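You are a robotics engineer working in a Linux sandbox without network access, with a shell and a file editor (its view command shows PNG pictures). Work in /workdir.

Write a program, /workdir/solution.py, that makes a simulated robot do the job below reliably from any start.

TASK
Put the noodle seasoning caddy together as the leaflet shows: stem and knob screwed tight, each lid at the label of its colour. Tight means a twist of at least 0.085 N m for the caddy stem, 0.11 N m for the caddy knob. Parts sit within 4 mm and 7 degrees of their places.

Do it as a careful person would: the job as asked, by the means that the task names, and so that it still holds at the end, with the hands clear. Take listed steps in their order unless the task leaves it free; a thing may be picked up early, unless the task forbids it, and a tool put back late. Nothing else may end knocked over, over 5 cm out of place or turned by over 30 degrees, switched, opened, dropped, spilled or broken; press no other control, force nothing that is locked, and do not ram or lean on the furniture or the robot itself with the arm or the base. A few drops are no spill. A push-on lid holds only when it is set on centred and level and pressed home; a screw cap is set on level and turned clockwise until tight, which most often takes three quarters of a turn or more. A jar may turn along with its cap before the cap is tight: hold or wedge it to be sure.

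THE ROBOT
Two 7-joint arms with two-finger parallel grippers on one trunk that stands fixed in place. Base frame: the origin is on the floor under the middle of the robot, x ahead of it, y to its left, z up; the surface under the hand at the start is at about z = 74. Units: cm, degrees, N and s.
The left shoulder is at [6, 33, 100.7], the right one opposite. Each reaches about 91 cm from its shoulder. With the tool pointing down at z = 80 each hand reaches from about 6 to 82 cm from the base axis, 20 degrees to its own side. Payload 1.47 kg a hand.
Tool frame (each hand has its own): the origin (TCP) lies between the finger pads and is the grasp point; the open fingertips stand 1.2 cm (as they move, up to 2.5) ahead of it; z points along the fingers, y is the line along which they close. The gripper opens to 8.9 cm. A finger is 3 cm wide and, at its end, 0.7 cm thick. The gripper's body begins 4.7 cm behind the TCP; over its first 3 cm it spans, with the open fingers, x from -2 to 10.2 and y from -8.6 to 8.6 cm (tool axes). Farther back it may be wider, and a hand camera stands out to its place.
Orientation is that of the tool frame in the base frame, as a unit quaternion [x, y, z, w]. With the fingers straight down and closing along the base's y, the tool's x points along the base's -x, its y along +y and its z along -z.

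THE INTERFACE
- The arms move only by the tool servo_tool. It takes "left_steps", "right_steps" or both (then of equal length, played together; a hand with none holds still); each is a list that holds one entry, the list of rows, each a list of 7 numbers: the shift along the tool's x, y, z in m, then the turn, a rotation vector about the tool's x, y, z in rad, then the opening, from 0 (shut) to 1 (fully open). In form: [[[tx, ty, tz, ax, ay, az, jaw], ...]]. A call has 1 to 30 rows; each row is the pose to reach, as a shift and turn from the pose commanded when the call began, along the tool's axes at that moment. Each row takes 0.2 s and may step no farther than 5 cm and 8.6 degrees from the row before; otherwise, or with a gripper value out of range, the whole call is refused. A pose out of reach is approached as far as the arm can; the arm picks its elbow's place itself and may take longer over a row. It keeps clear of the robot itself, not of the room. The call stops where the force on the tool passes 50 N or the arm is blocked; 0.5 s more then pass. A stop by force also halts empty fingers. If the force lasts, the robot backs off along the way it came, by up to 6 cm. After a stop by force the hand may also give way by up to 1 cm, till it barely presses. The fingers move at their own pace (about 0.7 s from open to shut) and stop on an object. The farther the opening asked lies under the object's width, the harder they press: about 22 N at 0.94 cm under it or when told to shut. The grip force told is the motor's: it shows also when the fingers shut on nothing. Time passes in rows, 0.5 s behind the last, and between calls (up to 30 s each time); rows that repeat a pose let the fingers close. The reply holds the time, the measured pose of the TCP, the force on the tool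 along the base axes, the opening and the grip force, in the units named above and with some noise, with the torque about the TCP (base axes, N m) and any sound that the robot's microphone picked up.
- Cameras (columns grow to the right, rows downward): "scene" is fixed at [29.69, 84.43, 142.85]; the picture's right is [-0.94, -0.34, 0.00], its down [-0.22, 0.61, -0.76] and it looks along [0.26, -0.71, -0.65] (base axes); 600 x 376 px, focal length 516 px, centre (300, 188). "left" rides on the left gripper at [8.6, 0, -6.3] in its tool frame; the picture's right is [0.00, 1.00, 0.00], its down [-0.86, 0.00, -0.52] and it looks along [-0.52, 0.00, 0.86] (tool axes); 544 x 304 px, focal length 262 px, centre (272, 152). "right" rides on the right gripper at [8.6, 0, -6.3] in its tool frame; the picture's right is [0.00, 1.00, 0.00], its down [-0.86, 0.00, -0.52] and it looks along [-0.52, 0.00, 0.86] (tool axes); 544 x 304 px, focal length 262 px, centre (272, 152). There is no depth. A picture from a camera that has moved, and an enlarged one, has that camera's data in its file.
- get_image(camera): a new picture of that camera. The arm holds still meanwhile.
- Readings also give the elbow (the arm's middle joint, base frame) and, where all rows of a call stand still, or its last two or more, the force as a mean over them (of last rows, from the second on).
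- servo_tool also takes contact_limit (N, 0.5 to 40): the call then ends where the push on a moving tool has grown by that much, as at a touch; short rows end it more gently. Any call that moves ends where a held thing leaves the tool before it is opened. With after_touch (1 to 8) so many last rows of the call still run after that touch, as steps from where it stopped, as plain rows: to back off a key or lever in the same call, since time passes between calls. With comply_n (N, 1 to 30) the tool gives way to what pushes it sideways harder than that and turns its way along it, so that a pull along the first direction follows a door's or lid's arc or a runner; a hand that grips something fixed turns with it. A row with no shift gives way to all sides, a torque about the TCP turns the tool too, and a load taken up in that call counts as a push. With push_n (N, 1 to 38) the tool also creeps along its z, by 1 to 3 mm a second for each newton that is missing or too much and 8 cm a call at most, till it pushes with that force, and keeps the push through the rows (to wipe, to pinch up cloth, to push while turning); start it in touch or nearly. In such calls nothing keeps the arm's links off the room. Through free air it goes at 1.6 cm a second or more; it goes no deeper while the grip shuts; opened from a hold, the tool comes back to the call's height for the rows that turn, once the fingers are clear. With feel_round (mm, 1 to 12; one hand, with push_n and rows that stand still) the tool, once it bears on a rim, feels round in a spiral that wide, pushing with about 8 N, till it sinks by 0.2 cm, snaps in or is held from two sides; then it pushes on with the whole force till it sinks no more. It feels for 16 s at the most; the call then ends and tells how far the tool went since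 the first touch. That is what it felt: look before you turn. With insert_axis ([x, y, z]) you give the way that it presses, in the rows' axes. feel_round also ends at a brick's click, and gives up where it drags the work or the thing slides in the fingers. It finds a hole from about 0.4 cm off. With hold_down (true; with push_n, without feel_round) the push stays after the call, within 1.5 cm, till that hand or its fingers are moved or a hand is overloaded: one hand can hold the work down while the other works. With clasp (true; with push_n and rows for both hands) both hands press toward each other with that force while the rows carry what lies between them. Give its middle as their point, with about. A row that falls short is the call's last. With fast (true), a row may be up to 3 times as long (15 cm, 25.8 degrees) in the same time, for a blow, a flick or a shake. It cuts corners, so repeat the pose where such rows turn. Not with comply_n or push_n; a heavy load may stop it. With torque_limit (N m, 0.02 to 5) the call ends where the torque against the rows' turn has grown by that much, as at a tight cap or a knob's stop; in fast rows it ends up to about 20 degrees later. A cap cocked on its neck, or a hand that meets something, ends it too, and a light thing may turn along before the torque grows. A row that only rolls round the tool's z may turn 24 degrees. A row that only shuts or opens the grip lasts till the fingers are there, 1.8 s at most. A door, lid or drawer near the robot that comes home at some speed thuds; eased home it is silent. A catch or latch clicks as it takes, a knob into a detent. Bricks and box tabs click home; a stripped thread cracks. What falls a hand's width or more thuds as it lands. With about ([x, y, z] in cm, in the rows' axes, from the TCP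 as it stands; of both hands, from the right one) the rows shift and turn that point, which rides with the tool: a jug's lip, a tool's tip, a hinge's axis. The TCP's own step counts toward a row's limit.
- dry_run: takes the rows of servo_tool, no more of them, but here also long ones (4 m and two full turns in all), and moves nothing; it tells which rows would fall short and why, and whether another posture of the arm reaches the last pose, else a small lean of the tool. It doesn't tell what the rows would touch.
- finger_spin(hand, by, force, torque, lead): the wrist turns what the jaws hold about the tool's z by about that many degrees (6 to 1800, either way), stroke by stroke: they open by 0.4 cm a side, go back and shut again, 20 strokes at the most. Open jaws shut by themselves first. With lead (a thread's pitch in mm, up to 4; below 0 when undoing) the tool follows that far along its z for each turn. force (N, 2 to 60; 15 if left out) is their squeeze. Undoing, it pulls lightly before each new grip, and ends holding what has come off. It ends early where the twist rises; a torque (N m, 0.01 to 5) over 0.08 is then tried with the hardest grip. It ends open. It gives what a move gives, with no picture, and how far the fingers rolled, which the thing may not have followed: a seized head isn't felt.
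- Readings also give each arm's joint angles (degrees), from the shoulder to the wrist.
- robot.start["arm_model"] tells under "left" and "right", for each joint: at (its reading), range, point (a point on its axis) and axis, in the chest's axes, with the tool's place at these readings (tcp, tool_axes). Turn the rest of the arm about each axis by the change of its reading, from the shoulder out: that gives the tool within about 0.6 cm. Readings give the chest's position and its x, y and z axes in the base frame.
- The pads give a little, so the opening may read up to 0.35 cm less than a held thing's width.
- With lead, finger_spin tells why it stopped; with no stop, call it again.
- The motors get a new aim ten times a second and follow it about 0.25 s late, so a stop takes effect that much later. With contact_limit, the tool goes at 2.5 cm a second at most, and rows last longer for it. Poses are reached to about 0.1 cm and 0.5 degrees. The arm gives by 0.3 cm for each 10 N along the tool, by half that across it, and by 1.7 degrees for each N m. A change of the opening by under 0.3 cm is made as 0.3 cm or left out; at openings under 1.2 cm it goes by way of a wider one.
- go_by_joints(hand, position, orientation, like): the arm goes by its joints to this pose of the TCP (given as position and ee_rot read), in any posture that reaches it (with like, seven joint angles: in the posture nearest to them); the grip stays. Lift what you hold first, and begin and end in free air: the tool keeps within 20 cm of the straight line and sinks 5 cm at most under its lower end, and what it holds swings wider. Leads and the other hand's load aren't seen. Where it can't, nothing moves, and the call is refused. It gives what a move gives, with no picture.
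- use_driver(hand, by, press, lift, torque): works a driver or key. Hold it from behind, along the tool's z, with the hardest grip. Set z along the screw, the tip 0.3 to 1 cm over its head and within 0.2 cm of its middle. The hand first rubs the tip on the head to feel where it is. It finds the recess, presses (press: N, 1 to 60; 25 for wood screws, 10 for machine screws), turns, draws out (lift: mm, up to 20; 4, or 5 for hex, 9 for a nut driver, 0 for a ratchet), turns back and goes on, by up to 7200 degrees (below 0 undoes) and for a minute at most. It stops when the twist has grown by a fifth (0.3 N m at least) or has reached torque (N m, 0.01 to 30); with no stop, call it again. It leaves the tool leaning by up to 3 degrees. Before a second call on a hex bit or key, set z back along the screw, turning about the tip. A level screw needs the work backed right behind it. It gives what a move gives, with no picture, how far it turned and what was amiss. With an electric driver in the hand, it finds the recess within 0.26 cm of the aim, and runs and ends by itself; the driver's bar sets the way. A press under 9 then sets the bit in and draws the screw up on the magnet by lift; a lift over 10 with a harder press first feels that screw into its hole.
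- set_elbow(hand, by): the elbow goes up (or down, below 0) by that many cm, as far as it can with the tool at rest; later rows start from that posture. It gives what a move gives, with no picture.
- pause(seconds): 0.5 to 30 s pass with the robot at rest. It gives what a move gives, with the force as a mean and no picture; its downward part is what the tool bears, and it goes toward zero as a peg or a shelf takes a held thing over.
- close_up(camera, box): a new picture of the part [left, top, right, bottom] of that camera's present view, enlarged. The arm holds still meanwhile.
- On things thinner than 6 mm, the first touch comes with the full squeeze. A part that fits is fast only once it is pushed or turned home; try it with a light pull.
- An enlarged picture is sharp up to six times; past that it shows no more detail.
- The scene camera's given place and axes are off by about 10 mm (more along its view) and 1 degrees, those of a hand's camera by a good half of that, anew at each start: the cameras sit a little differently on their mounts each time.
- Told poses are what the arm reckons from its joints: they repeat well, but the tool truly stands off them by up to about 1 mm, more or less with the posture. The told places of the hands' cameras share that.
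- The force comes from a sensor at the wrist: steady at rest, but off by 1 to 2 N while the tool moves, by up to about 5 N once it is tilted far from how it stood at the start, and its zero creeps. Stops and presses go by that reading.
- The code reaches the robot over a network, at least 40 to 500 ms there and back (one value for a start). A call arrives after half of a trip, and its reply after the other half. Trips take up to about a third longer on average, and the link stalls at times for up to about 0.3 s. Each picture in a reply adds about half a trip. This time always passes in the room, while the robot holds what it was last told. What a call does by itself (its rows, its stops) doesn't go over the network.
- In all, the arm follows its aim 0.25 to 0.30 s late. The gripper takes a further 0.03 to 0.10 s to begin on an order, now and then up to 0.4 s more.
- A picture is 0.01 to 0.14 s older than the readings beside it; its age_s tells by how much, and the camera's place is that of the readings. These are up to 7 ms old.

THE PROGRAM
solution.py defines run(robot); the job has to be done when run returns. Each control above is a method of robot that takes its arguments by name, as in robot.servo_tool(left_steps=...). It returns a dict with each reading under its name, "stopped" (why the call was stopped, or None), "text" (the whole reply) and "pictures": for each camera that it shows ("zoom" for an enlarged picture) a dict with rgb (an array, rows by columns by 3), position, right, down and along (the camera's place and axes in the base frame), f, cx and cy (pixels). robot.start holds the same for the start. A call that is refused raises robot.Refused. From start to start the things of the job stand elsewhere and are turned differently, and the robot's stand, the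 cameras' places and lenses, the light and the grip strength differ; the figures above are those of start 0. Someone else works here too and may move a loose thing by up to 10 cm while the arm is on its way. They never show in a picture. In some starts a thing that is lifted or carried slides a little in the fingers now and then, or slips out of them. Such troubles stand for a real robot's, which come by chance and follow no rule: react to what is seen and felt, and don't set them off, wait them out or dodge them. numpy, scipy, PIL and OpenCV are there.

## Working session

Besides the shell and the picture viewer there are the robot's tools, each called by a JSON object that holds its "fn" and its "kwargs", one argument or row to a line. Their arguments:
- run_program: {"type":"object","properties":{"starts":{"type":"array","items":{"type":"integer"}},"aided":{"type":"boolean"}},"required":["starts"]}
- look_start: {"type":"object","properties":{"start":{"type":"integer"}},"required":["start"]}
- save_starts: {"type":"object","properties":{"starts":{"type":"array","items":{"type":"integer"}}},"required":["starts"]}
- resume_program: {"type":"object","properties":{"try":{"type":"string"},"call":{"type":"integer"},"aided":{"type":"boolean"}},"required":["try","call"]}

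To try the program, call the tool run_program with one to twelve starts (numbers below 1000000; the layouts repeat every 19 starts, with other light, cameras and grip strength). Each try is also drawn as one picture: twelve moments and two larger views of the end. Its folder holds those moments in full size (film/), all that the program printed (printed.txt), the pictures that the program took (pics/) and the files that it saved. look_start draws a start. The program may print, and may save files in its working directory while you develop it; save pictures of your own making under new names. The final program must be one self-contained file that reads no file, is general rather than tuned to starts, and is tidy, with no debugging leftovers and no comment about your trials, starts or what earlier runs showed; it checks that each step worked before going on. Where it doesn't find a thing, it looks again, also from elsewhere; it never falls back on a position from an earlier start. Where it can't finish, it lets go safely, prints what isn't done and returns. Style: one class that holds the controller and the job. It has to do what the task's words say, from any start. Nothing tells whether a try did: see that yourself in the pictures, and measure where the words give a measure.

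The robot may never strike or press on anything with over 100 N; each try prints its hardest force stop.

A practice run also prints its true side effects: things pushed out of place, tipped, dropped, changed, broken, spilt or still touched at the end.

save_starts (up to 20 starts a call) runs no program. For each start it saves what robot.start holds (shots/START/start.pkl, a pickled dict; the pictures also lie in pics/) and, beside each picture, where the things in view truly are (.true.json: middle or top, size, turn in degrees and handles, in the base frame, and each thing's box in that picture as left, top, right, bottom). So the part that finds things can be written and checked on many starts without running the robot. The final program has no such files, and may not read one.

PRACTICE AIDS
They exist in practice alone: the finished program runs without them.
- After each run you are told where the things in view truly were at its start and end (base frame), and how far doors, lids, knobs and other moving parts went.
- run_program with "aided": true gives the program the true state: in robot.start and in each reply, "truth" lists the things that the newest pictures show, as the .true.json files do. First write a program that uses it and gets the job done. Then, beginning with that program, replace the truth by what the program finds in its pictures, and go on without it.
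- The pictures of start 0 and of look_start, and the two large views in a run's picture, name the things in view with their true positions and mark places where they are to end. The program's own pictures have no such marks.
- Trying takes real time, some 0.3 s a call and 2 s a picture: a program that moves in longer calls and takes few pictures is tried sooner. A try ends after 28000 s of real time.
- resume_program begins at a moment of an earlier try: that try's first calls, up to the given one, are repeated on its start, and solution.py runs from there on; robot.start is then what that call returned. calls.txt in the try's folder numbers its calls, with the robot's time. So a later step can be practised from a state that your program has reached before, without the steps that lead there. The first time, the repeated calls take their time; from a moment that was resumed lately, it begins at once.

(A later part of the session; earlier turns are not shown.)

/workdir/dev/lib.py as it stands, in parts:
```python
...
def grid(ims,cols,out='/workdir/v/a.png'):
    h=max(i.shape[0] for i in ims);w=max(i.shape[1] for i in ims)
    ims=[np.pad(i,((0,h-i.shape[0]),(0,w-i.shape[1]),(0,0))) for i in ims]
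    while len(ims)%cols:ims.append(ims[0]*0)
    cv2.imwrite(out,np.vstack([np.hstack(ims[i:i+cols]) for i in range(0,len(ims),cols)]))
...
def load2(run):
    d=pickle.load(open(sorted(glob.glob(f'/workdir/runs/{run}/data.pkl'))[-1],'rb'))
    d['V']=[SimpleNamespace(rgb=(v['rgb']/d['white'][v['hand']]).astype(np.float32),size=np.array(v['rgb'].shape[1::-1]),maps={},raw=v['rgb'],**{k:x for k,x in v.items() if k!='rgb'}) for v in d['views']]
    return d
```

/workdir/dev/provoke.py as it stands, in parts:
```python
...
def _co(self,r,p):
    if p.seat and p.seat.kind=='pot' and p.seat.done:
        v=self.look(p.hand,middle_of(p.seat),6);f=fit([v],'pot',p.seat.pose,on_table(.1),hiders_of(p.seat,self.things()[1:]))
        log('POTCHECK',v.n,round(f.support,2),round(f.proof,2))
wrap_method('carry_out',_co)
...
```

{"fn": "run_program", "kwargs": {
  "starts": [112,113,114,115,116,117,118,119,120,121,122,123],
  "aided": true
}}

```text
start 112: the program ran to its end; ended at 1564 s after 702 calls; force stops 0; side effects: none; picture: runs/031_start112/film.png
truly, at the start (base frame, cm): caddy tray middle [58.1, 27.9, 75.5], turned -92.0 degrees; seasoning pot middle [76.7, 34.0, 77.4], turned 2.0 degrees; red pot lid middle [55.6, -2.1, 74.8], turned -14.0 degrees; seasoning pot middle [42.2, 59.8, 77.4], turned 90.0 degrees; yellow pot lid middle [47.7, 9.6, 74.8], turned -58.0 degrees; stopper spoon middle [71.4, 23.3, 74.9], turned -149.0 degrees; seasoning pot middle [63.3, 62.5, 77.4], turned 172.0 degrees; blue pot lid middle [51.8, -16.8, 74.8], turned 167.0 degrees; stopper spoon middle [78.3, -2.6, 74.9], turned 64.0 degrees; seasoning pot middle [74.3, 44.0, 77.4], turned 66.0 degrees; green pot lid middle [62.4, 8.9, 74.8], turned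 -82.0 degrees; stopper spoon middle [73.4, 18.5, 74.9], turned -61.0 degrees; caddy stem middle [70.0, 10.7, 80.3], turned -112.0 degrees; caddy knob middle [66.4, 43.7, 75.7], turned 96.0 degrees; spoon block middle [69.5, -5.5, 77.9], turned -90.0 degrees
truly, at the end (base frame, cm): caddy tray middle [58.1, 28.0, 75.5], turned -96.0 degrees; seasoning pot middle [53.5, 24.1, 79.0], turned 126.0 degrees; red pot lid middle [54.4, 32.6, 82.5], turned 30.0 degrees; seasoning pot middle [62.0, 23.2, 79.0], turned 25.0 degrees; yellow pot lid middle [53.6, 24.2, 82.5], turned -163.0 degrees; stopper spoon middle [73.7, 24.7, 75.2], turned 30.0 degrees; seasoning pot middle [62.9, 31.8, 79.0], turned -114.0 degrees; blue pot lid middle [63.0, 31.8, 82.5], turned -118.0 degrees; stopper spoon middle [78.3, -2.6, 74.9], turned 64.0 degrees; seasoning pot middle [54.4, 32.7, 79.0], turned 91.0 degrees; green pot lid middle [62.1, 23.2, 82.5], turned -118.0 degrees; stopper spoon middle [63.4, 16.5, 75.6], turned 170.0 degrees; caddy stem middle [58.1, 28.0, 81.9], turned 2.0 degrees; caddy knob middle [58.1, 28.0, 88.9], turned 174.0 degrees; leaflet middle [94.7, 27.3, 87.3], turned -95.0 degrees; spoon block middle [69.5, -5.5, 77.9], turned -90.0 degrees
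Setback: provoked drop
Setback: provoked drop
Setback: provoked drop
Setback: the spoon has left the fingers

start 113: the program ran to its end; ended at 1499 s after 660 calls; force stops 0; side effects: nc pot on the floor; picture: runs/031_start113/film.png
truly, at the start (base frame, cm): caddy tray middle [50.4, 14.0, 75.5], turned -91.0 degrees; seasoning pot middle [51.2, 46.4, 77.4], turned -179.0 degrees; red pot lid middle [48.4, -19.3, 74.8], turned 30.0 degrees; stopper spoon middle [37.2, -13.9, 74.9], turned -58.0 degrees; seasoning pot middle [46.4, 30.5, 77.4], turned 25.0 degrees; yellow pot lid middle [39.1, -2.0, 74.8], turned 155.0 degrees; seasoning pot middle [59.0, 34.6, 77.4], turned 35.0 degrees; blue pot lid middle [38.1, -23.9, 74.8], turned 28.0 degrees; stopper spoon middle [67.9, 0.4, 74.9], turned -154.0 degrees; seasoning pot middle [69.5, 36.8, 77.4], turned 80.0 degrees; green pot lid middle [49.4, -6.3, 74.8], turned 163.0 degrees; stopper spoon middle [60.0, -35.4, 74.9], turned 95.0 degrees; caddy stem middle [55.6, -13.5, 80.3], turned -109.0 degrees; caddy knob middle [69.5, 27.3, 75.7], turned -72.0 degrees; spoon block middle [64.5, -20.5, 77.9], turned -90.0 degrees
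truly, at the end (base frame, cm): caddy tray middle [50.2, 14.3, 75.5], turned -97.0 degrees; seasoning pot middle [53.9, 9.6, 79.0], turned 133.0 degrees; red pot lid middle [48.4, -19.3, 74.8], turned 30.0 degrees; stopper spoon middle [37.2, -13.9, 74.9], turned -58.0 degrees; seasoning pot middle [54.9, 18.0, 79.0], turned 64.0 degrees; yellow pot lid middle [39.1, -2.0, 74.8], turned 155.0 degrees; blue pot lid middle [38.1, -23.9, 74.8], turned 28.0 degrees; stopper spoon middle [67.9, 0.4, 74.9], turned -154.0 degrees; seasoning pot middle [47.2, 18.3, 79.6], turned -93.0 degrees; green pot lid middle [49.4, -6.3, 74.8], turned 163.0 degrees; stopper spoon middle [60.0, -35.4, 74.9], turned 95.0 degrees; caddy stem middle [50.2, 14.3, 81.9], turned 24.0 degrees; caddy knob middle [50.2, 14.3, 88.9], turned 59.0 degrees
Setback: provoked drop
Setback: provoked drop
Setback: the pot isn't where it seemed to be
Setback: the pot isn't where it seemed to be
Setback: provoked drop
Setback: no pot is to be seen

start 114: the program ran to its end; ended at 1084 s after 477 calls; force stops 0; side effects: nc pot on the floor; picture: runs/031_start114/film.png
truly, at the start (base frame, cm): caddy tray middle [52.8, 23.7, 75.5], turned -165.0 degrees; seasoning pot middle [63.8, 40.7, 77.4], turned -61.0 degrees; red pot lid middle [57.6, -9.2, 74.8], turned 119.0 degrees; stopper spoon middle [72.8, 13.1, 74.9], turned 19.0 degrees; seasoning pot middle [72.6, 50.1, 77.4], turned -77.0 degrees; yellow pot lid middle [45.2, 4.9, 74.8], turned 140.0 degrees; stopper spoon middle [44.3, -2.2, 74.9], turned -6.0 degrees; seasoning pot middle [42.4, 40.8, 77.4], turned 139.0 degrees; blue pot lid middle [46.4, -18.7, 74.8], turned 74.0 degrees; stopper spoon middle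 [72.2, 19.6, 74.9], turned -90.0 degrees; seasoning pot middle [54.7, 43.1, 77.4], turned 101.0 degrees; green pot lid middle [55.5, 5.7, 74.8], turned 82.0 degrees; stopper spoon middle [76.8, -7.9, 74.9], turned -6.0 degrees; caddy stem middle [68.3, 7.3, 80.3], turned -99.0 degrees; caddy knob middle [71.6, 33.6, 75.7], turned -127.0 degrees; spoon block middle [69.5, -10.5, 77.9], turned -90.0 degrees
truly, at the end (base frame, cm): caddy tray middle [52.5, 24.0, 75.5], turned -167.0 degrees; seasoning pot middle [49.3, 18.7, 79.0], turned -172.0 degrees; red pot lid middle [57.6, -9.2, 74.8], turned 119.0 degrees; stopper spoon middle [72.8, 13.1, 74.9], turned 19.0 degrees; seasoning pot middle [23.8, 169.3, 2.7], turned -38.0 degrees; yellow pot lid middle [45.2, 4.9, 74.8], turned 140.0 degrees; stopper spoon middle [44.3, -2.2, 74.9], turned -6.0 degrees; seasoning pot middle [55.9, 29.1, 79.0], turned -179.0 degrees; blue pot lid middle [46.4, -18.7, 74.8], turned 74.0 degrees; stopper spoon middle [72.2, 19.6, 74.9], turned -90.0 degrees; seasoning pot middle [57.7, 20.8, 79.0], turned 63.0 degrees; green pot lid middle [55.5, 5.7, 74.8], turned 82.0 degrees; stopper spoon middle [76.8, -7.9, 74.9], turned -6.0 degrees; caddy stem middle [52.5, 24.0, 81.9], turned 19.0 degrees; caddy knob middle [52.5, 24.0, 88.9], turned -30.0 degrees
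Setback: provoked drop
Setback: no pot is to be seen
Setback: no pot is to be seen
Setback: no pot is to be seen

start 115: the program ran to its end; ended at 1396 s after 622 calls; force stops 0; side effects: nc pot on the floor; picture: runs/031_start115/film.png
truly, at the start (base frame, cm): caddy tray middle [57.3, 26.2, 75.5], turned -92.0 degrees; seasoning pot middle [56.6, 43.8, 77.4], turned -10.0 degrees; red pot lid middle [58.6, 0.5, 74.8], turned 142.0 degrees; stopper spoon middle [78.6, -2.9, 74.9], turned 20.0 degrees; seasoning pot middle [41.5, 28.3, 77.4], turned -124.0 degrees; yellow pot lid middle [41.1, 13.5, 74.8], turned -37.0 degrees; stopper spoon middle [66.4, 4.9, 74.9], turned 95.0 degrees; seasoning pot middle [47.3, 47.4, 77.4], turned 83.0 degrees; blue pot lid middle [44.7, 4.8, 74.8], turned -89.0 degrees; stopper spoon middle [77.8, -8.7, 74.9], turned 40.0 degrees; seasoning pot middle [65.0, 57.3, 77.4], turned 112.0 degrees; green pot lid middle [56.8, 8.9, 74.8], turned -93.0 degrees; stopper spoon middle [67.7, -21.0, 74.9], turned -175.0 degrees; caddy stem middle [66.1, 13.1, 80.3], turned -103.0 degrees; caddy knob middle [72.5, 38.8, 75.7], turned -85.0 degrees; spoon block middle [69.5, -5.5, 77.9], turned -90.0 degrees
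truly, at the end (base frame, cm): caddy tray middle [56.9, 26.1, 75.5], turned -96.0 degrees; seasoning pot middle [61.7, 29.8, 79.0], turned 12.0 degrees; seasoning pot middle [52.2, 22.2, 79.0], turned -30.0 degrees; yellow pot lid middle [41.1, 13.5, 74.8], turned -37.0 degrees; seasoning pot middle [60.8, 21.4, 79.0], turned 37.0 degrees; blue pot lid middle [44.7, 4.8, 74.8], turned -89.0 degrees; green pot lid middle [56.8, 8.9, 74.8], turned -93.0 degrees; caddy stem middle [56.9, 26.1, 81.9], turned 11.0 degrees; caddy knob middle [56.9, 26.1, 88.9], turned 8.0 degrees
Setback: provoked drop
Setback: provoked drop
Setback: the pot has been moved
Setback: the pot isn't where it seemed to be
Setback: provoked drop
Setback: no pot is to be seen

start 116: the program ran to its end; ended at 1590 s after 678 calls; force stops 0; side effects: none; picture: runs/031_start116/film.png
truly, at the start (base frame, cm): caddy tray middle [43.4, 19.4, 75.5], turned -94.0 degrees; seasoning pot middle [39.0, 38.5, 77.4], turned -133.0 degrees; red pot lid middle [42.3, -9.5, 74.8], turned 97.0 degrees; stopper spoon middle [60.0, 15.9, 74.9], turned 1.0 degrees; seasoning pot middle [26.0, 28.9, 77.4], turned -84.0 degrees; yellow pot lid middle [27.5, -0.7, 74.8], turned 170.0 degrees; stopper spoon middle [50.8, -23.5, 74.9], turned 37.0 degrees; seasoning pot middle [47.7, 51.1, 77.4], turned 165.0 degrees; blue pot lid middle [32.4, -10.3, 74.8], turned -30.0 degrees; stopper spoon middle [59.5, -3.2, 74.9], turned 4.0 degrees; seasoning pot middle [58.7, 53.4, 77.4], turned -133.0 degrees; green pot lid middle [41.5, 0.4, 74.8], turned -13.0 degrees; stopper spoon middle [44.5, -18.6, 75.2], turned -65.0 degrees; caddy stem middle [48.4, 0.6, 80.3], turned -98.0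 degrees; caddy knob middle [55.6, 37.2, 75.7], turned 167.0 degrees; spoon block middle [54.5, -10.5, 77.9], turned -90.0 degrees
truly, at the end (base frame, cm): caddy tray middle [43.3, 19.5, 75.5], turned -96.0 degrees; seasoning pot middle [47.1, 14.8, 79.0], turned -169.0 degrees; red pot lid middle [39.5, 24.2, 82.5], turned 162.0 degrees; stopper spoon middle [62.6, 15.4, 75.2], turned 165.0 degrees; seasoning pot middle [48.0, 23.4, 79.0], turned -40.0 degrees; yellow pot lid middle [38.7, 15.7, 82.5], turned 93.0 degrees; stopper spoon middle [28.9, 5.7, 75.2], turned 120.0 degrees; seasoning pot middle [39.5, 24.2, 79.0], turned -90.0 degrees; blue pot lid middle [48.0, 23.4, 82.5], turned -38.0 degrees; seasoning pot middle [38.6, 15.7, 79.0], turned 71.0 degrees; green pot lid middle [47.1, 14.8, 82.5], turned 23.0 degrees; stopper spoon middle [47.1, 14.8, 80.8], turned -14.0 degrees; caddy stem middle [43.3, 19.5, 81.9], turned 31.0 degrees; caddy knob middle [43.3, 19.5, 88.9], turned -106.0 degrees; leaflet middle [77.7, 30.2, 87.3], turned -100.0 degrees; spoon block middle [54.5, -10.5, 77.9], turned -90.0 degrees
Setback: the fingers missed the blue lid
Setback: provoked drop
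Setback: provoked drop
Setback: provoked drop

start 117: the program ran to its end; ended at 1558 s after 712 calls; force stops 0; side effects: none; picture: runs/031_start117/film.png
truly, at the start (base frame, cm): caddy tray middle [48.1, 20.3, 75.5], turned -88.0 degrees; seasoning pot middle [40.9, 43.9, 77.4], turned -177.0 degrees; red pot lid middle [45.2, -5.5, 74.8], turned -81.0 degrees; stopper spoon middle [62.8, -7.7, 74.9], turned 63.0 degrees; seasoning pot middle [33.5, 58.8, 77.4], turned -7.0 degrees; yellow pot lid middle [38.5, 6.1, 74.8], turned -89.0 degrees; stopper spoon middle [43.8, -16.6, 74.9], turned 154.0 degrees; seasoning pot middle [30.7, 20.1, 77.4], turned 128.0 degrees; blue pot lid middle [34.4, -6.6, 74.8], turned 173.0 degrees; stopper spoon middle [61.7, 11.0, 74.9], turned -43.0 degrees; seasoning pot middle [53.0, 44.0, 77.4], turned 156.0 degrees; green pot lid middle [51.8, 5.8, 74.8], turned -86.0 degrees; stopper spoon middle [47.7, -9.6, 75.6], turned 14.0 degrees; caddy stem middle [59.5, 5.1, 80.3], turned -88.0 degrees; caddy knob middle [56.6, 34.8, 75.7], turned 151.0 degrees; spoon block middle [56.6, -19.1, 77.9], turned -92.0 degrees
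truly, at the end (base frame, cm): caddy tray middle [47.9, 20.1, 75.5], turned -91.0 degrees; seasoning pot middle [43.6, 15.9, 79.0], turned 36.0 degrees; red pot lid middle [43.8, 24.5, 82.5], turned 18.0 degrees; stopper spoon middle [47.0, 17.8, 76.8], turned 17.0 degrees; seasoning pot middle [52.2, 15.8, 79.0], turned -67.0 degrees; yellow pot lid middle [43.6, 15.9, 82.5], turned -148.0 degrees; stopper spoon middle [52.4, 24.3, 80.8], turned -87.0 degrees; seasoning pot middle [43.7, 24.6, 79.0], turned -105.0 degrees; blue pot lid middle [52.4, 24.3, 82.5], turned -167.0 degrees; stopper spoon middle [43.6, 15.9, 80.8], turned -136.0 degrees; seasoning pot middle [52.4, 24.3, 79.0], turned -176.0 degrees; green pot lid middle [52.2, 15.9, 82.5], turned -176.0 degrees; stopper spoon middle [52.2, 15.9, 80.8], turned -167.0 degrees; caddy stem middle [47.9, 20.1, 81.9], turned 31.0 degrees; caddy knob middle [47.9, 20.1, 88.9], turned -82.0 degrees; leaflet middle [77.8, 10.8, 87.3], turned -92.0 degrees
Setback: the fingers missed the pot
Setback: the blue lid has left the fingers
Setback: provoked drop
Setback: provoked drop
Setback: the spoon isn't where it seemed to be

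start 118: the program ran to its end; ended at 1200 s after 481 calls; force stops 0; side effects: none; picture: runs/031_start118/film.png
truly, at the start (base frame, cm): caddy tray middle [48.7, 18.7, 75.5], turned -92.0 degrees; seasoning pot middle [44.0, 34.6, 77.4], turned 115.0 degrees; red pot lid middle [54.6, -19.6, 74.8], turned -11.0 degrees; stopper spoon middle [39.3, -19.1, 74.9], turned -101.0 degrees; seasoning pot middle [66.8, 35.1, 77.4], turned 103.0 degrees; yellow pot lid middle [43.9, -0.8, 74.8], turned -145.0 degrees; stopper spoon middle [62.5, 8.5, 74.9], turned -139.0 degrees; seasoning pot middle [56.0, 36.9, 77.4], turned 69.0 degrees; blue pot lid middle [43.7, -11.1, 74.8], turned -104.0 degrees; stopper spoon middle [69.4, 13.1, 74.9], turned -64.0 degrees; seasoning pot middle [60.2, 50.7, 77.4], turned -12.0 degrees; green pot lid middle [52.3, -10.9, 74.8], turned 21.0 degrees; stopper spoon middle [33.8, -13.0, 74.8], turned 88.0 degrees; caddy stem middle [64.1, 1.1, 80.3], turned -52.0 degrees; caddy knob middle [70.9, 23.6, 75.7], turned 69.0 degrees; spoon block middle [64.5, -15.5, 77.9], turned -90.0 degrees
truly, at the end (base frame, cm): 
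Setback: provoked drop
Setback: provoked drop
Setback: provoked drop

start 119: the program ran to its end; ended at 1326 s after 575 calls; force stops 0; side effects: nc lid red on the floor; picture: runs/031_start119/film.png
truly, at the start (base frame, cm): caddy tray middle [35.6, 26.9, 75.5], turned -75.0 degrees; seasoning pot middle [38.2, 47.1, 77.4], turned 55.0 degrees; red pot lid middle [40.0, -2.3, 74.8], turned -103.0 degrees; stopper spoon middle [61.2, 3.2, 74.9], turned 176.0 degrees; seasoning pot middle [45.1, 59.6, 77.4], turned -153.0 degrees; yellow pot lid middle [27.2, 5.4, 74.8], turned 108.0 degrees; stopper spoon middle [51.8, 17.6, 74.9], turned -67.0 degrees; seasoning pot middle [67.4, 51.6, 77.4], turned -164.0 degrees; blue pot lid middle [34.0, -12.1, 74.8], turned -172.0 degrees; stopper spoon middle [59.7, -20.4, 74.9], turned 154.0 degrees; seasoning pot middle [53.0, 25.2, 77.4], turned -179.0 degrees; green pot lid middle [45.8, 6.9, 74.8], turned -101.0 degrees; stopper spoon middle [49.8, -21.1, 74.9], turned 150.0 degrees; caddy stem middle [59.6, 19.6, 80.3], turned -102.0 degrees; caddy knob middle [54.0, 41.5, 75.7], turned -162.0 degrees; leaflet middle [74.2, 20.8, 87.3], turned -89.0 degrees
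truly, at the end (base frame, cm): caddy tray middle [35.4, 27.4, 75.5], turned -81.0 degrees; seasoning pot middle [40.3, 23.9, 79.0], turned 13.0 degrees; stopper spoon middle [61.2, 3.2, 74.9], turned 176.0 degrees; seasoning pot middle [39.0, 32.3, 79.0], turned -134.0 degrees; yellow pot lid middle [31.7, 22.5, 82.5], turned 40.0 degrees; stopper spoon middle [51.8, 17.6, 74.9], turned -67.0 degrees; seasoning pot middle [30.6, 31.0, 79.0], turned -85.0 degrees; blue pot lid middle [36.1, 24.0, 79.2], turned -83.0 degrees; seasoning pot middle [31.8, 22.5, 79.0], turned 89.0 degrees; green pot lid middle [40.3, 24.0, 82.5], turned -152.0 degrees; stopper spoon middle [49.8, -21.1, 74.9], turned 150.0 degrees; caddy stem middle [35.4, 27.4, 81.9], turned -3.0 degrees; caddy knob middle [35.4, 27.4, 88.9], turned -82.0 degrees; leaflet middle [74.2, 20.8, 87.3], turned -89.0 degrees; spoon block middle [54.5, -5.5, 77.9], turned -90.0 degrees
Setback: provoked drop
Setback: provoked drop
Setback: provoked drop

start 120: the program ran to its end; ended at 1204 s after 466 calls; force stops 0; side effects: none; picture: runs/031_start120/film.png
truly, at the start (base frame, cm): caddy tray middle [57.2, 8.3, 75.5], turned -89.0 degrees; seasoning pot middle [62.3, 29.4, 77.4], turned 156.0 degrees; red pot lid middle [58.9, -21.4, 74.8], turned -99.0 degrees; stopper spoon middle [73.0, 10.8, 74.9], turned -16.0 degrees; seasoning pot middle [58.5, 48.5, 77.4], turned 54.0 degrees; yellow pot lid middle [42.1, -5.4, 74.8], turned 76.0 degrees; stopper spoon middle [77.9, -24.4, 74.9], turned 131.0 degrees; seasoning pot middle [71.2, 27.0, 77.4], turned 0.0 degrees; blue pot lid middle [44.3, -17.0, 74.8], turned 44.0 degrees; stopper spoon middle [68.6, -32.9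, 74.9], turned 64.0 degrees; seasoning pot middle [45.5, 24.1, 77.4], turned -22.0 degrees; green pot lid middle [60.6, -7.8, 74.8], turned -113.0 degrees; stopper spoon middle [65.3, -13.8, 74.9], turned -2.0 degrees; caddy stem middle [69.6, -4.3, 80.3], turned -93.0 degrees; caddy knob middle [71.9, 37.0, 75.7], turned -140.0 degrees; spoon block middle [69.5, -20.5, 77.9], turned -90.0 degrees
truly, at the end (base frame, cm): caddy tray middle [57.4, 8.4, 75.5], turned -139.0 degrees; seasoning pot middle [49.4, 27.4, 76.7], turned -153.0 degrees; red pot lid middle [58.9, -21.4, 74.8], turned -99.0 degrees; stopper spoon middle [73.2, 10.8, 74.9], turned -16.0 degrees; seasoning pot middle [63.5, 8.0, 79.0], turned 25.0 degrees; yellow pot lid middle [42.1, -5.4, 74.8], turned 76.0 degrees; stopper spoon middle [77.9, -24.4, 74.9], turned 131.0 degrees; seasoning pot middle [57.8, 14.5, 79.0], turned 173.0 degrees; blue pot lid middle [44.3, -17.0, 74.8], turned 44.0 degrees; stopper spoon middle [68.6, -32.9, 74.9], turned 64.0 degrees; seasoning pot middle [57.0, 2.4, 79.0], turned -77.0 degrees; green pot lid middle [60.6, -7.8, 74.8], turned -113.0 degrees; stopper spoon middle [65.2, -13.8, 74.9], turned -2.0 degrees; caddy stem middle [57.4, 8.4, 81.9], turned -12.0 degrees; caddy knob middle [57.4, 8.4, 88.9], turned -149.0 degrees
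Setback: the fingers missed the knob
Setback: provoked drop
Setback: provoked drop
Setback: the pot isn't where it seemed to be
Setback: the pot isn't where it seemed to be

start 121: the program ran to its end; ended at 931 s after 402 calls; force stops 0; side effects: none; picture: runs/031_start121/film.png
truly, at the start (base frame, cm): caddy tray middle [48.0, 10.0, 75.5], turned -90.0 degrees; seasoning pot middle [31.9, 5.8, 77.4], turned -134.0 degrees; red pot lid middle [44.0, -12.7, 74.8], turned -92.0 degrees; stopper spoon middle [64.4, 17.0, 74.9], turned 32.0 degrees; seasoning pot middle [32.8, 22.3, 77.4], turned 38.0 degrees; yellow pot lid middle [31.6, -9.1, 74.8], turned -84.0 degrees; stopper spoon middle [28.0, -16.4, 74.9], turned -157.0 degrees; seasoning pot middle [46.0, 28.3, 77.4], turned -136.0 degrees; blue pot lid middle [40.1, -23.1, 74.8], turned -105.0 degrees; stopper spoon middle [62.5, 2.4, 74.9], turned -54.0 degrees; seasoning pot middle [47.0, 39.5, 77.4], turned -78.0 degrees; green pot lid middle [49.0, -5.0, 74.8], turned -90.0 degrees; stopper spoon middle [50.0, -7.2, 75.8], turned 13.0 degrees; caddy stem middle [56.6, -7.2, 80.3], turned -115.0 degrees; caddy knob middle [61.0, 37.6, 75.7], turned -154.0 degrees; spoon block middle [59.5, -20.5, 77.9], turned -90.0 degrees
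truly, at the end (base frame, cm): caddy tray middle [47.8, 10.2, 75.5], turned -91.0 degrees; seasoning pot middle [31.9, 5.8, 77.4], turned -134.0 degrees; red pot lid middle [44.0, -12.7, 74.8], turned -92.0 degrees; stopper spoon middle [64.4, 17.0, 74.9], turned 32.0 degrees; seasoning pot middle [32.8, 22.3, 77.4], turned 38.0 degrees; yellow pot lid middle [31.6, -9.1, 74.8], turned -84.0 degrees; stopper spoon middle [28.0, -16.4, 74.9], turned -157.0 degrees; seasoning pot middle [45.9, 28.3, 77.4], turned -136.0 degrees; stopper spoon middle [62.5, 2.4, 74.9], turned -54.0 degrees; seasoning pot middle [47.0, 39.5, 77.4], turned -78.0 degrees; green pot lid middle [49.0, -5.0, 74.8], turned -90.0 degrees; stopper spoon middle [55.7, 28.0, 74.9], turned 151.0 degrees; caddy stem middle [47.8, 10.2, 81.9], turned 4.0 degrees; caddy knob middle [51.8, 14.0, 77.3], turned 100.0 degrees; spoon block middle [59.5, -20.5, 77.9], turned -90.0 degrees; leaflet middle [83.5, 11.2, 87.3], turned -82.0 degrees
Setback: provoked drop
Setback: the fingers missed the knob
Setback: provoked drop
Setback: the knob isn't where it seemed to be
Setback: the knob isn't where it seemed to be

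start 122: the program ran to its end; ended at 1446 s after 545 calls; force stops 0; side effects: none; picture: runs/031_start122/film.png
truly, at the start (base frame, cm): caddy tray middle [52.2, 18.4, 75.5], turned 81.0 degrees; seasoning pot middle [45.8, 59.7, 77.4], turned 32.0 degrees; red pot lid middle [49.1, -16.5, 74.8], turned -69.0 degrees; stopper spoon middle [29.1, 11.3, 75.2], turned -146.0 degrees; seasoning pot middle [47.7, 39.9, 77.4], turned -113.0 degrees; yellow pot lid middle [33.1, 5.2, 74.8], turned -123.0 degrees; stopper spoon middle [65.8, -5.7, 74.9], turned -173.0 degrees; seasoning pot middle [63.7, 49.7, 77.4], turned 86.0 degrees; blue pot lid middle [46.9, -7.3, 74.8], turned -114.0 degrees; stopper spoon middle [59.3, 9.1, 75.9], turned 158.0 degrees; seasoning pot middle [38.0, 36.0, 77.4], turned -91.0 degrees; green pot lid middle [50.0, 2.6, 74.8], turned -108.0 degrees; stopper spoon middle [49.4, -22.9, 74.9], turned 89.0 degrees; caddy stem middle [68.8, 12.2, 80.3], turned -54.0 degrees; caddy knob middle [62.9, 32.9, 75.7], turned 171.0 degrees; spoon block middle [59.5, -10.5, 77.9], turned -90.0 degrees
truly, at the end (base frame, cm): caddy tray middle [52.1, 18.5, 75.5], turned 73.0 degrees; seasoning pot middle [48.1, 23.0, 79.8], turned 146.0 degrees; red pot lid middle [49.1, -16.5, 74.8], turned -69.0 degrees; stopper spoon middle [29.1, 11.3, 75.2], turned -146.0 degrees; seasoning pot middle [53.5, 33.3, 76.7], turned 44.0 degrees; yellow pot lid middle [33.1, 5.2, 74.8], turned -123.0 degrees; stopper spoon middle [65.8, -5.7, 74.9], turned -173.0 degrees; seasoning pot middle [63.7, 49.7, 77.4], turned 86.0 degrees; blue pot lid middle [46.9, -7.3, 74.8], turned -114.0 degrees; stopper spoon middle [40.2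, 2.4, 75.2], turned 151.0 degrees; seasoning pot middle [38.0, 36.0, 77.4], turned -91.0 degrees; green pot lid middle [50.0, 2.6, 74.8], turned -108.0 degrees; stopper spoon middle [49.4, -22.9, 74.9], turned 89.0 degrees; caddy stem middle [52.1, 18.5, 81.9], turned 53.0 degrees; caddy knob middle [52.1, 18.5, 88.9], turned -104.0 degrees; spoon block middle [59.5, -10.5, 77.9], turned -90.0 degrees
Setback: the fingers missed the pot
Setback: provoked drop
Setback: provoked drop
Setback: provoked drop
Setback: the pot isn't where it seemed to be
Setback: the pot isn't where it seemed to be

start 123: the program ran to its end; ended at 1397 s after 513 calls; force stops 0; side effects: none; picture: runs/031_start123/film.png
truly, at the start (base frame, cm): caddy tray middle [52.9, 17.1, 75.5], turned 63.0 degrees; seasoning pot middle [52.9, 42.3, 77.4], turned 59.0 degrees; red pot lid middle [50.9, -12.5, 74.8], turned -85.0 degrees; stopper spoon middle [44.6, -24.0, 74.9], turned 141.0 degrees; seasoning pot middle [38.4, 54.7, 77.4], turned -6.0 degrees; yellow pot lid middle [31.6, 1.4, 74.8], turned 48.0 degrees; stopper spoon middle [53.5, -21.7, 74.9], turned -177.0 degrees; seasoning pot middle [32.2, 19.2, 77.4], turned 115.0 degrees; blue pot lid middle [35.5, -18.9, 74.8], turned 166.0 degrees; stopper spoon middle [40.6, -7.6, 74.9], turned -49.0 degrees; seasoning pot middle [38.5, 36.6, 77.4], turned 123.0 degrees; green pot lid middle [49.6, -1.6, 74.8], turned -95.0 degrees; stopper spoon middle [66.3, -9.0, 74.9], turned -8.0 degrees; caddy stem middle [58.0, -4.4, 80.3], turned -125.0 degrees; caddy knob middle [57.9, 33.8, 75.7], turned 64.0 degrees; spoon block middle [61.9, -19.3, 77.9], turned -82.0 degrees
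truly, at the end (base frame, cm): caddy tray middle [53.0, 17.3, 75.5], turned 58.0 degrees; seasoning pot middle [60.3, 30.5, 76.7], turned 34.0 degrees; red pot lid middle [50.9, -12.5, 74.8], turned -85.0 degrees; stopper spoon middle [44.6, -24.0, 74.9], turned 141.0 degrees; seasoning pot middle [38.4, 54.7, 77.4], turned -6.0 degrees; yellow pot lid middle [31.6, 1.4, 74.8], turned 48.0 degrees; seasoning pot middle [32.2, 19.2, 77.4], turned 115.0 degrees; blue pot lid middle [35.5, -18.9, 74.8], turned 166.0 degrees; stopper spoon middle [40.6, -7.6, 74.9], turned -49.0 degrees; seasoning pot middle [38.5, 36.6, 77.4], turned 123.0 degrees; green pot lid middle [49.6, -1.6, 74.8], turned -95.0 degrees; stopper spoon middle [66.3, -9.0, 74.9], turned -8.0 degrees; caddy stem middle [53.0, 17.3, 81.9], turned -8.0 degrees; caddy knob middle [53.0, 17.3, 88.9], turned 147.0 degrees; leaflet middle [81.5, 17.3, 87.3], turned -87.0 degrees
Setback: provoked drop
Setback: the pot isn't where it was
Setback: the pot isn't where it seemed to be
Setback: provoked drop
Setback: the pot has left the fingers
```

```bash
cd /workdir; for f in runs/031_*/log.txt; do echo == $f | cut -c9-24; grep -E "SAMPLE|PROVOKED|POTCHECK|inspect|DROP" $f | sed -e 's/PRINT //' -e 's/POTCHECK/PC/' | grep -v "inspect spoon" | cut -c1-150 | awk '/PC/{printf "%s %s/%s ", $2,$4,$5; next}{print}'; done
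```

```text
031_start112/log
PC 0.44/0.29 PC 0.38/0.25 PC 0.52/0.34 PC 0.68/0.42 [926] PROVOKED spoon at [66.32 25.82 92.74] tray [58.15 28.  ]
[954] SAMPLE spoon 78 [([73.7, 24.7, 75.2], 90), ([67.8, 26.9, 75.8], 98)]
[1081] PROVOKED spoon at [63.56 32.42 93.13] tray [58.18 27.95]
[1112] SAMPLE spoon 102 [([73.7, 24.7, 75.2], 90)]
[1244] PROVOKED spoon at [60.73 18.13 99.95] tray [58.18 27.95]
[1276] SAMPLE spoon 123 [([73.7, 24.7, 75.2], 90), ([58.7, 14.6, 75.6], 95)]
[1404] DROP spoon after 3.1s from [56.94  2.83 75.29] at [56.95  2.82 83.99] open 0.0 stopped in row 12 (left hand): the held thing left the tool; the
[1530] PROVOKED spoon at [ 59.85  20.5  100.55] tray [58.17 27.95]
[1564] SAMPLE spoon 161 [([73.7, 24.7, 75.2], 90), ([63.4, 16.5, 75.6], 95)]
031_start113/log
PC 0.42/0.23 PC 0.4/0.23 [743] PROVOKED pot at [51.1  19.08 93.6 ] tray [49.91 14.26]
[774] SAMPLE pot 52 [([53.9, 9.6, 79.0], 0), ([55.1, 18.1, 79.0], 0)]
[917] PROVOKED pot at [49.97 16.63 93.49] tray [50.01 14.43]
[947] SAMPLE pot 82 [([53.9, 9.6, 79.0], 0), ([55.0, 18.1, 79.0], 0)]
[995]   inspect pot 95 lying [40.56 33.32 76.7 ] axis [0.58 0.81 0.  ] 0.57 err [-0.16  0.09  0.  ]
[1137]   inspect pot 123 lying [40.84 33.09 76.7 ] axis [0.58 0.81 0.01] 0.80 err [ 0.13 -0.15  0.04]
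[1274]   inspect pot 151 lying [44.55 38.8  76.7 ] axis [-0.58 -0.81  0.  ] 0.59 err [-0.13  0.04  0.  ]
[1340]   inspect pot 156 standing [66.08 35.95 74.  ] axis [ 0. -0.  1.] 0.75 err [-0.11  0.05  0.  ]
[1369] PROVOKED pot at [53.22 16.84 95.61] tray [50.01 14.41]
[1402] SAMPLE pot 159 [([53.9, 9.6, 79.0], 0), ([54.9, 18.0, 79.0], 0), ([47.2, 18.3, 79.6], 92)]
031_start114/log
PC 0.67/0.38 PC 0.67/0.38 PC 0.67/0.35 [739] PROVOKED pot at [51.27 30.99 93.54] tray [52.54 23.98]
[768] SAMPLE pot 57 [([49.3, 18.7, 79.0], 0), ([55.9, 29.1, 79.0], 0), ([57.7, 20.8, 79.0], 0)]
031_start115/log
PC 0.49/0.33 PC 0.49/0.32 [708] PROVOKED pot at [49.09 22.69 93.66] tray [56.8  26.05]
[739] SAMPLE pot 52 [([61.7, 29.8, 79.0], 0), ([43.1, 21.4, 78.0], 19), ([60.8, 21.4, 79.0], 0)]
[823]   inspect pot 65 standing [44.16 21.22 74.88] axis [-0.33  0.05  0.94] 0.82 err [-0.04 -0.02  0.1 ]
[867] PROVOKED pot at [51.97 22.2  82.8 ] tray [56.8 26. ]
[905] SAMPLE pot 68 [([61.7, 29.8, 79.0], 0), ([52.1, 22.2, 79.0], 0), ([60.8, 21.4, 79.0], 0)]
[1040]   inspect pot 97 standing [52.7  21.39 74.  ] axis [0. 0. 1.] 0.58 err [ 0.5  -0.81 -1.6 ]
[1260] PROVOKED pot at [55.85 32.7  93.48] tray [56.82 25.99]
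[1292] SAMPLE pot 135 [([61.7, 29.8, 79.0], 0), ([52.2, 22.2, 79.0], 0), ([60.8, 21.4, 79.0], 0)]
031_start116/log
PC 0.37/0.25 PC 0.56/0.31 PC 0.65/0.37 PC 0.5/0.31 [889]   inspect blue 75 standing [ 27.33 -18.29  74.  ] axis [0. 0. 1.] 0.85 err [0.03 0.11 0.  ]
[1069] PROVOKED spoon at [52.45 14.43 91.94] tray [43.31 19.52]
[1107] SAMPLE spoon 90 []
[1257] PROVOKED spoon at [45.47 10.13 92.54] tray [43.32 19.54]
[1289] SAMPLE spoon 111 []
[1422] PROVOKED spoon at [45.16 10.25 92.95] tray [43.32 19.54]
[1455] SAMPLE spoon 132 []
[1551] PROVOKED spoon at [47.13 14.75 93.47] tray [43.32 19.54]
[1590] SAMPLE spoon 148 [([47.1, 14.8, 80.8], 0)]
031_start117/log
[726]   inspect pot 57 standing [32.68 22.74 74.  ] axis [0. 0. 1.] 0.74 err [-0.02  0.04  0.  ]
PC 0.49/0.3 PC 0.64/0.38 PC 0.67/0.4 PC 0.76/0.44 [993] DROP blue after 5.1s from [34.49 -6.62 74.  ] at [34.53 -6.7  91.47] open 1.2 stopped in row 22 (left hand): the held thing left the tool; the c
[1039]   inspect blue 93 standing [34.1  -5.98 74.  ] axis [0. 0. 1.] 0.94 err [0.1  0.02 0.  ]
[1311] PROVOKED spoon at [43.44 15.98 94.04] tray [47.9 20.2]
[1339] SAMPLE spoon 118 [([52.4, 24.3, 80.8], 0), ([43.6, 15.9, 80.8], 0), ([52.2, 15.9, 80.8], 0)]
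[1484] PROVOKED spoon at [ 49.44  15.04 100.  ] tray [47.78 20.19]
[1515] SAMPLE spoon 137 [([47.0, 17.8, 76.8], 90), ([52.4, 24.3, 80.8], 0), ([43.6, 15.9, 80.8], 0), ([52.2, 15.9, 80.8], 0)]
031_start118/log
PC 0.61/0.37 PC 0.61/0.34 PC 0.73/0.4 PC 0.45/0.27 [837] PROVOKED green at [52.63 14.15 93.53] tray [48.58 18.78]
[866] SAMPLE green 62 [([52.5, 14.2, 82.9], 11)]
[961] PROVOKED blue at [51.   14.43 93.51] tray [48.45 18.84]
[991] SAMPLE blue 76 [([44.6, 6.7, 74.8], 180)]
[1034]   inspect blue 89 upturned [44.42  6.61 75.6 ] axis [ 0. -0. -1.] 0.70 err [-0.18 -0.09  0.  ]
[1062] PROVOKED yellow at [43.55 11.89 93.54] tray [48.44 18.84]
[1096] SAMPLE yellow 92 []
[1143]   inspect yellow 105 upturned [53.76 -5.41 75.71] axis [ 0.    0.04 -1.  ] 0.87 err None
[1175] PROVOKED red at [47.52 13.41 93.5 ] tray [48.46 18.84]
[1199] SAMPLE red 108 []
031_start119/log
PC 0.53/0.31 PC 0.65/0.37 PC 0.68/0.38 PC 0.65/0.38 [843] PROVOKED blue at [37.58 18.72 93.39] tray [35.47 27.38]
[873] SAMPLE blue 66 []
[916]   inspect blue 79 upturned [39.96 11.53 75.61] axis [-0.  0. -1.] 0.83 err [-0.04  0.03  0.01]
[947] PROVOKED yellow at [31.74 22.59 91.4 ] tray [35.41 27.51]
[980] SAMPLE yellow 82 [([31.7, 22.5, 82.5], 0)]
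[1061] PROVOKED red at [32.04 26.19 93.49] tray [35.41 27.53]
[1093] SAMPLE red 96 []
[1262]   inspect blue 128 standing [34.98  7.22 74.  ] axis [0. 0. 1.] 0.96 err None
[1296] PROVOKED blue at [37.75 23.17 93.44] tray [35.43 27.47]
[1326] SAMPLE blue 131 []
031_start120/log
[480]   inspect knob 46 standing [63.95 38.11 73.85] axis [-0.01  0.01  1.  ] 0.99 err [ 0.03 -0.07 -0.15]
PC 0.54/0.27 PC 0.57/0.36 [865] PROVOKED pot at [58.73 17.42 93.44] tray [57.32  8.4 ]
[898] SAMPLE pot 66 [([63.5, 8.0, 79.0], 0), ([57.0, 2.4, 79.0], 0)]
[947]   inspect pot 79 lying [47.88 30.42 76.7 ] axis [ 0.45 -0.89  0.  ] 0.80 err [-0.   -0.03  0.  ]
[983] PROVOKED pot at [57.7  14.68 81.38] tray [57.36  8.39]
[1018] SAMPLE pot 82 [([63.5, 8.0, 79.0], 0), ([57.8, 14.5, 79.0], 0), ([57.0, 2.4, 79.0], 0)]
031_start121/log
[474] PROVOKED knob at [51.47 17.71 89.4 ] tray [47.98  9.99]
[507] SAMPLE knob 42 []
[553]   inspect knob 55 lying [52.81 30.92 75.07] axis [ 0.22 -0.89  0.39] 0.99 err [-0.01 -0.    0.03]
[603]   inspect knob 60 standing [63.11 26.98 74.  ] axis [0. 0. 1.] 0.98 err [ 0.01 -0.02  0.  ]
[670]   inspect knob 72 lying [56.19 22.69 75.06] axis [0.61 0.69 0.4 ] 0.99 err [ 0.03 -0.05  0.03]
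[727]   inspect knob 77 standing [66.08 26.87 73.86] axis [0.01 0.01 1.  ] 0.99 err [-0.01 -0.01 -0.14]
[753] PROVOKED knob at [51.68 13.92 90.05] tray [47.79 10.25]
[781] SAMPLE knob 80 [([51.8, 14.0, 77.3], 0)]
031_start122/log
[780]   inspect pot 56 standing [57.43 37.77 74.  ] axis [0. 0. 1.] 0.77 err [ 0.13 -0.03  0.  ]
[807] PROVOKED pot at [52.99 26.16 93.48] tray [52.23 18.43]
[838] SAMPLE pot 59 [([47.0, 32.7, 77.4], 0)]
[905]   inspect pot 72 standing [58.48 40.34 74.  ] axis [0. 0. 1.] 0.76 err [ 0.08 -0.06  0.  ]
[927]   inspect pot 74 standing [47.1  32.59 74.  ] axis [0. 0. 1.] 0.71 err [ 0.1  -0.11  0.  ]
[953] PROVOKED pot at [50.42 25.45 93.55] tray [52.23 18.43]
[982] SAMPLE pot 77 [([48.1, 23.0, 79.8], 45)]
[1134]   inspect pot 106 lying [44.36 20.64 76.7 ] axis [0.85 0.53 0.  ] 0.44 err [-0.85 -0.57 -3.1 ]
[1170] PROVOKED pot at [57.14 23.08 93.53] tray [52.23 18.4 ]
[1202] SAMPLE pot 109 [([48.1, 23.0, 79.8], 45), ([53.5, 33.3, 76.7], 90)]
[1282]   inspect pot 122 lying [55.97 30.82 76.7 ] axis [-0.69  0.72  0.  ] 0.83 err [ 0.12 -0.02  0.  ]
031_start123/log
[676] PROVOKED pot at [58.3  21.14 93.61] tray [53.02 17.16]
[710] SAMPLE pot 42 [([58.1, 21.1, 80.4], 0)]
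[834]   inspect pot 63 standing [57.79 21.56 76.83] axis [ 0.05 -0.07  1.  ] 0.58 err [-0.14  0.21 -0.18]
[968]   inspect pot 83 upturned [57.03 20.27 81.24] axis [ 0.21  0.1  -0.97] 0.57 err [-0.35 -0.5  -2.47]
[1146]   inspect pot 106 lying [61.27 32.93 76.7 ] axis [ 0.51 -0.86  0.  ] 0.71 err [ 0.09 -0.    0.  ]
[1218]   inspect pot 111 standing [54.07 38.9  74.  ] axis [0. 0. 1.] 0.85 err [0.07 0.   0.  ]
[1245] PROVOKED pot at [58.   23.03 93.44] tray [53.07 17.33]
[1278] SAMPLE pot 114 []
[1372]   inspect pot 135 lying [55.85 32.54 76.7 ] axis [-0.23  0.97  0.  ] 0.71 err [ 0.08 -0.04  0.  ]
[1396] DROP pot after 3.5s from [55.84 32.67 76.7 ] at [55.82 32.71 85.42] open 0.95 stopped in row 12 (left hand): the held thing left the tool; the 
```

```bash
cd /workdir && cat > dev/sv3.py <<'E'
import sys;sys.path.insert(0,'dev')
from lib import *
ims=[]
for a in sys.argv[1:]:
    r,i=a.split(':');d=load2(r)
    for k in range(4):
        im=cv2.resize(d['V'][int(i)+k].raw[...,::-1],(435,243));cv2.putText(im,a,(4,14),0,.5,(0,0,255),1);ims.append(im)
grid(ims,4)
E
python dev/sv3.py 031_start113:159 031_start122:77 031_start123:42 031_start118:62 031_start119:131 031_start121:80 031_start117:137
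```

```text
(no output)
```

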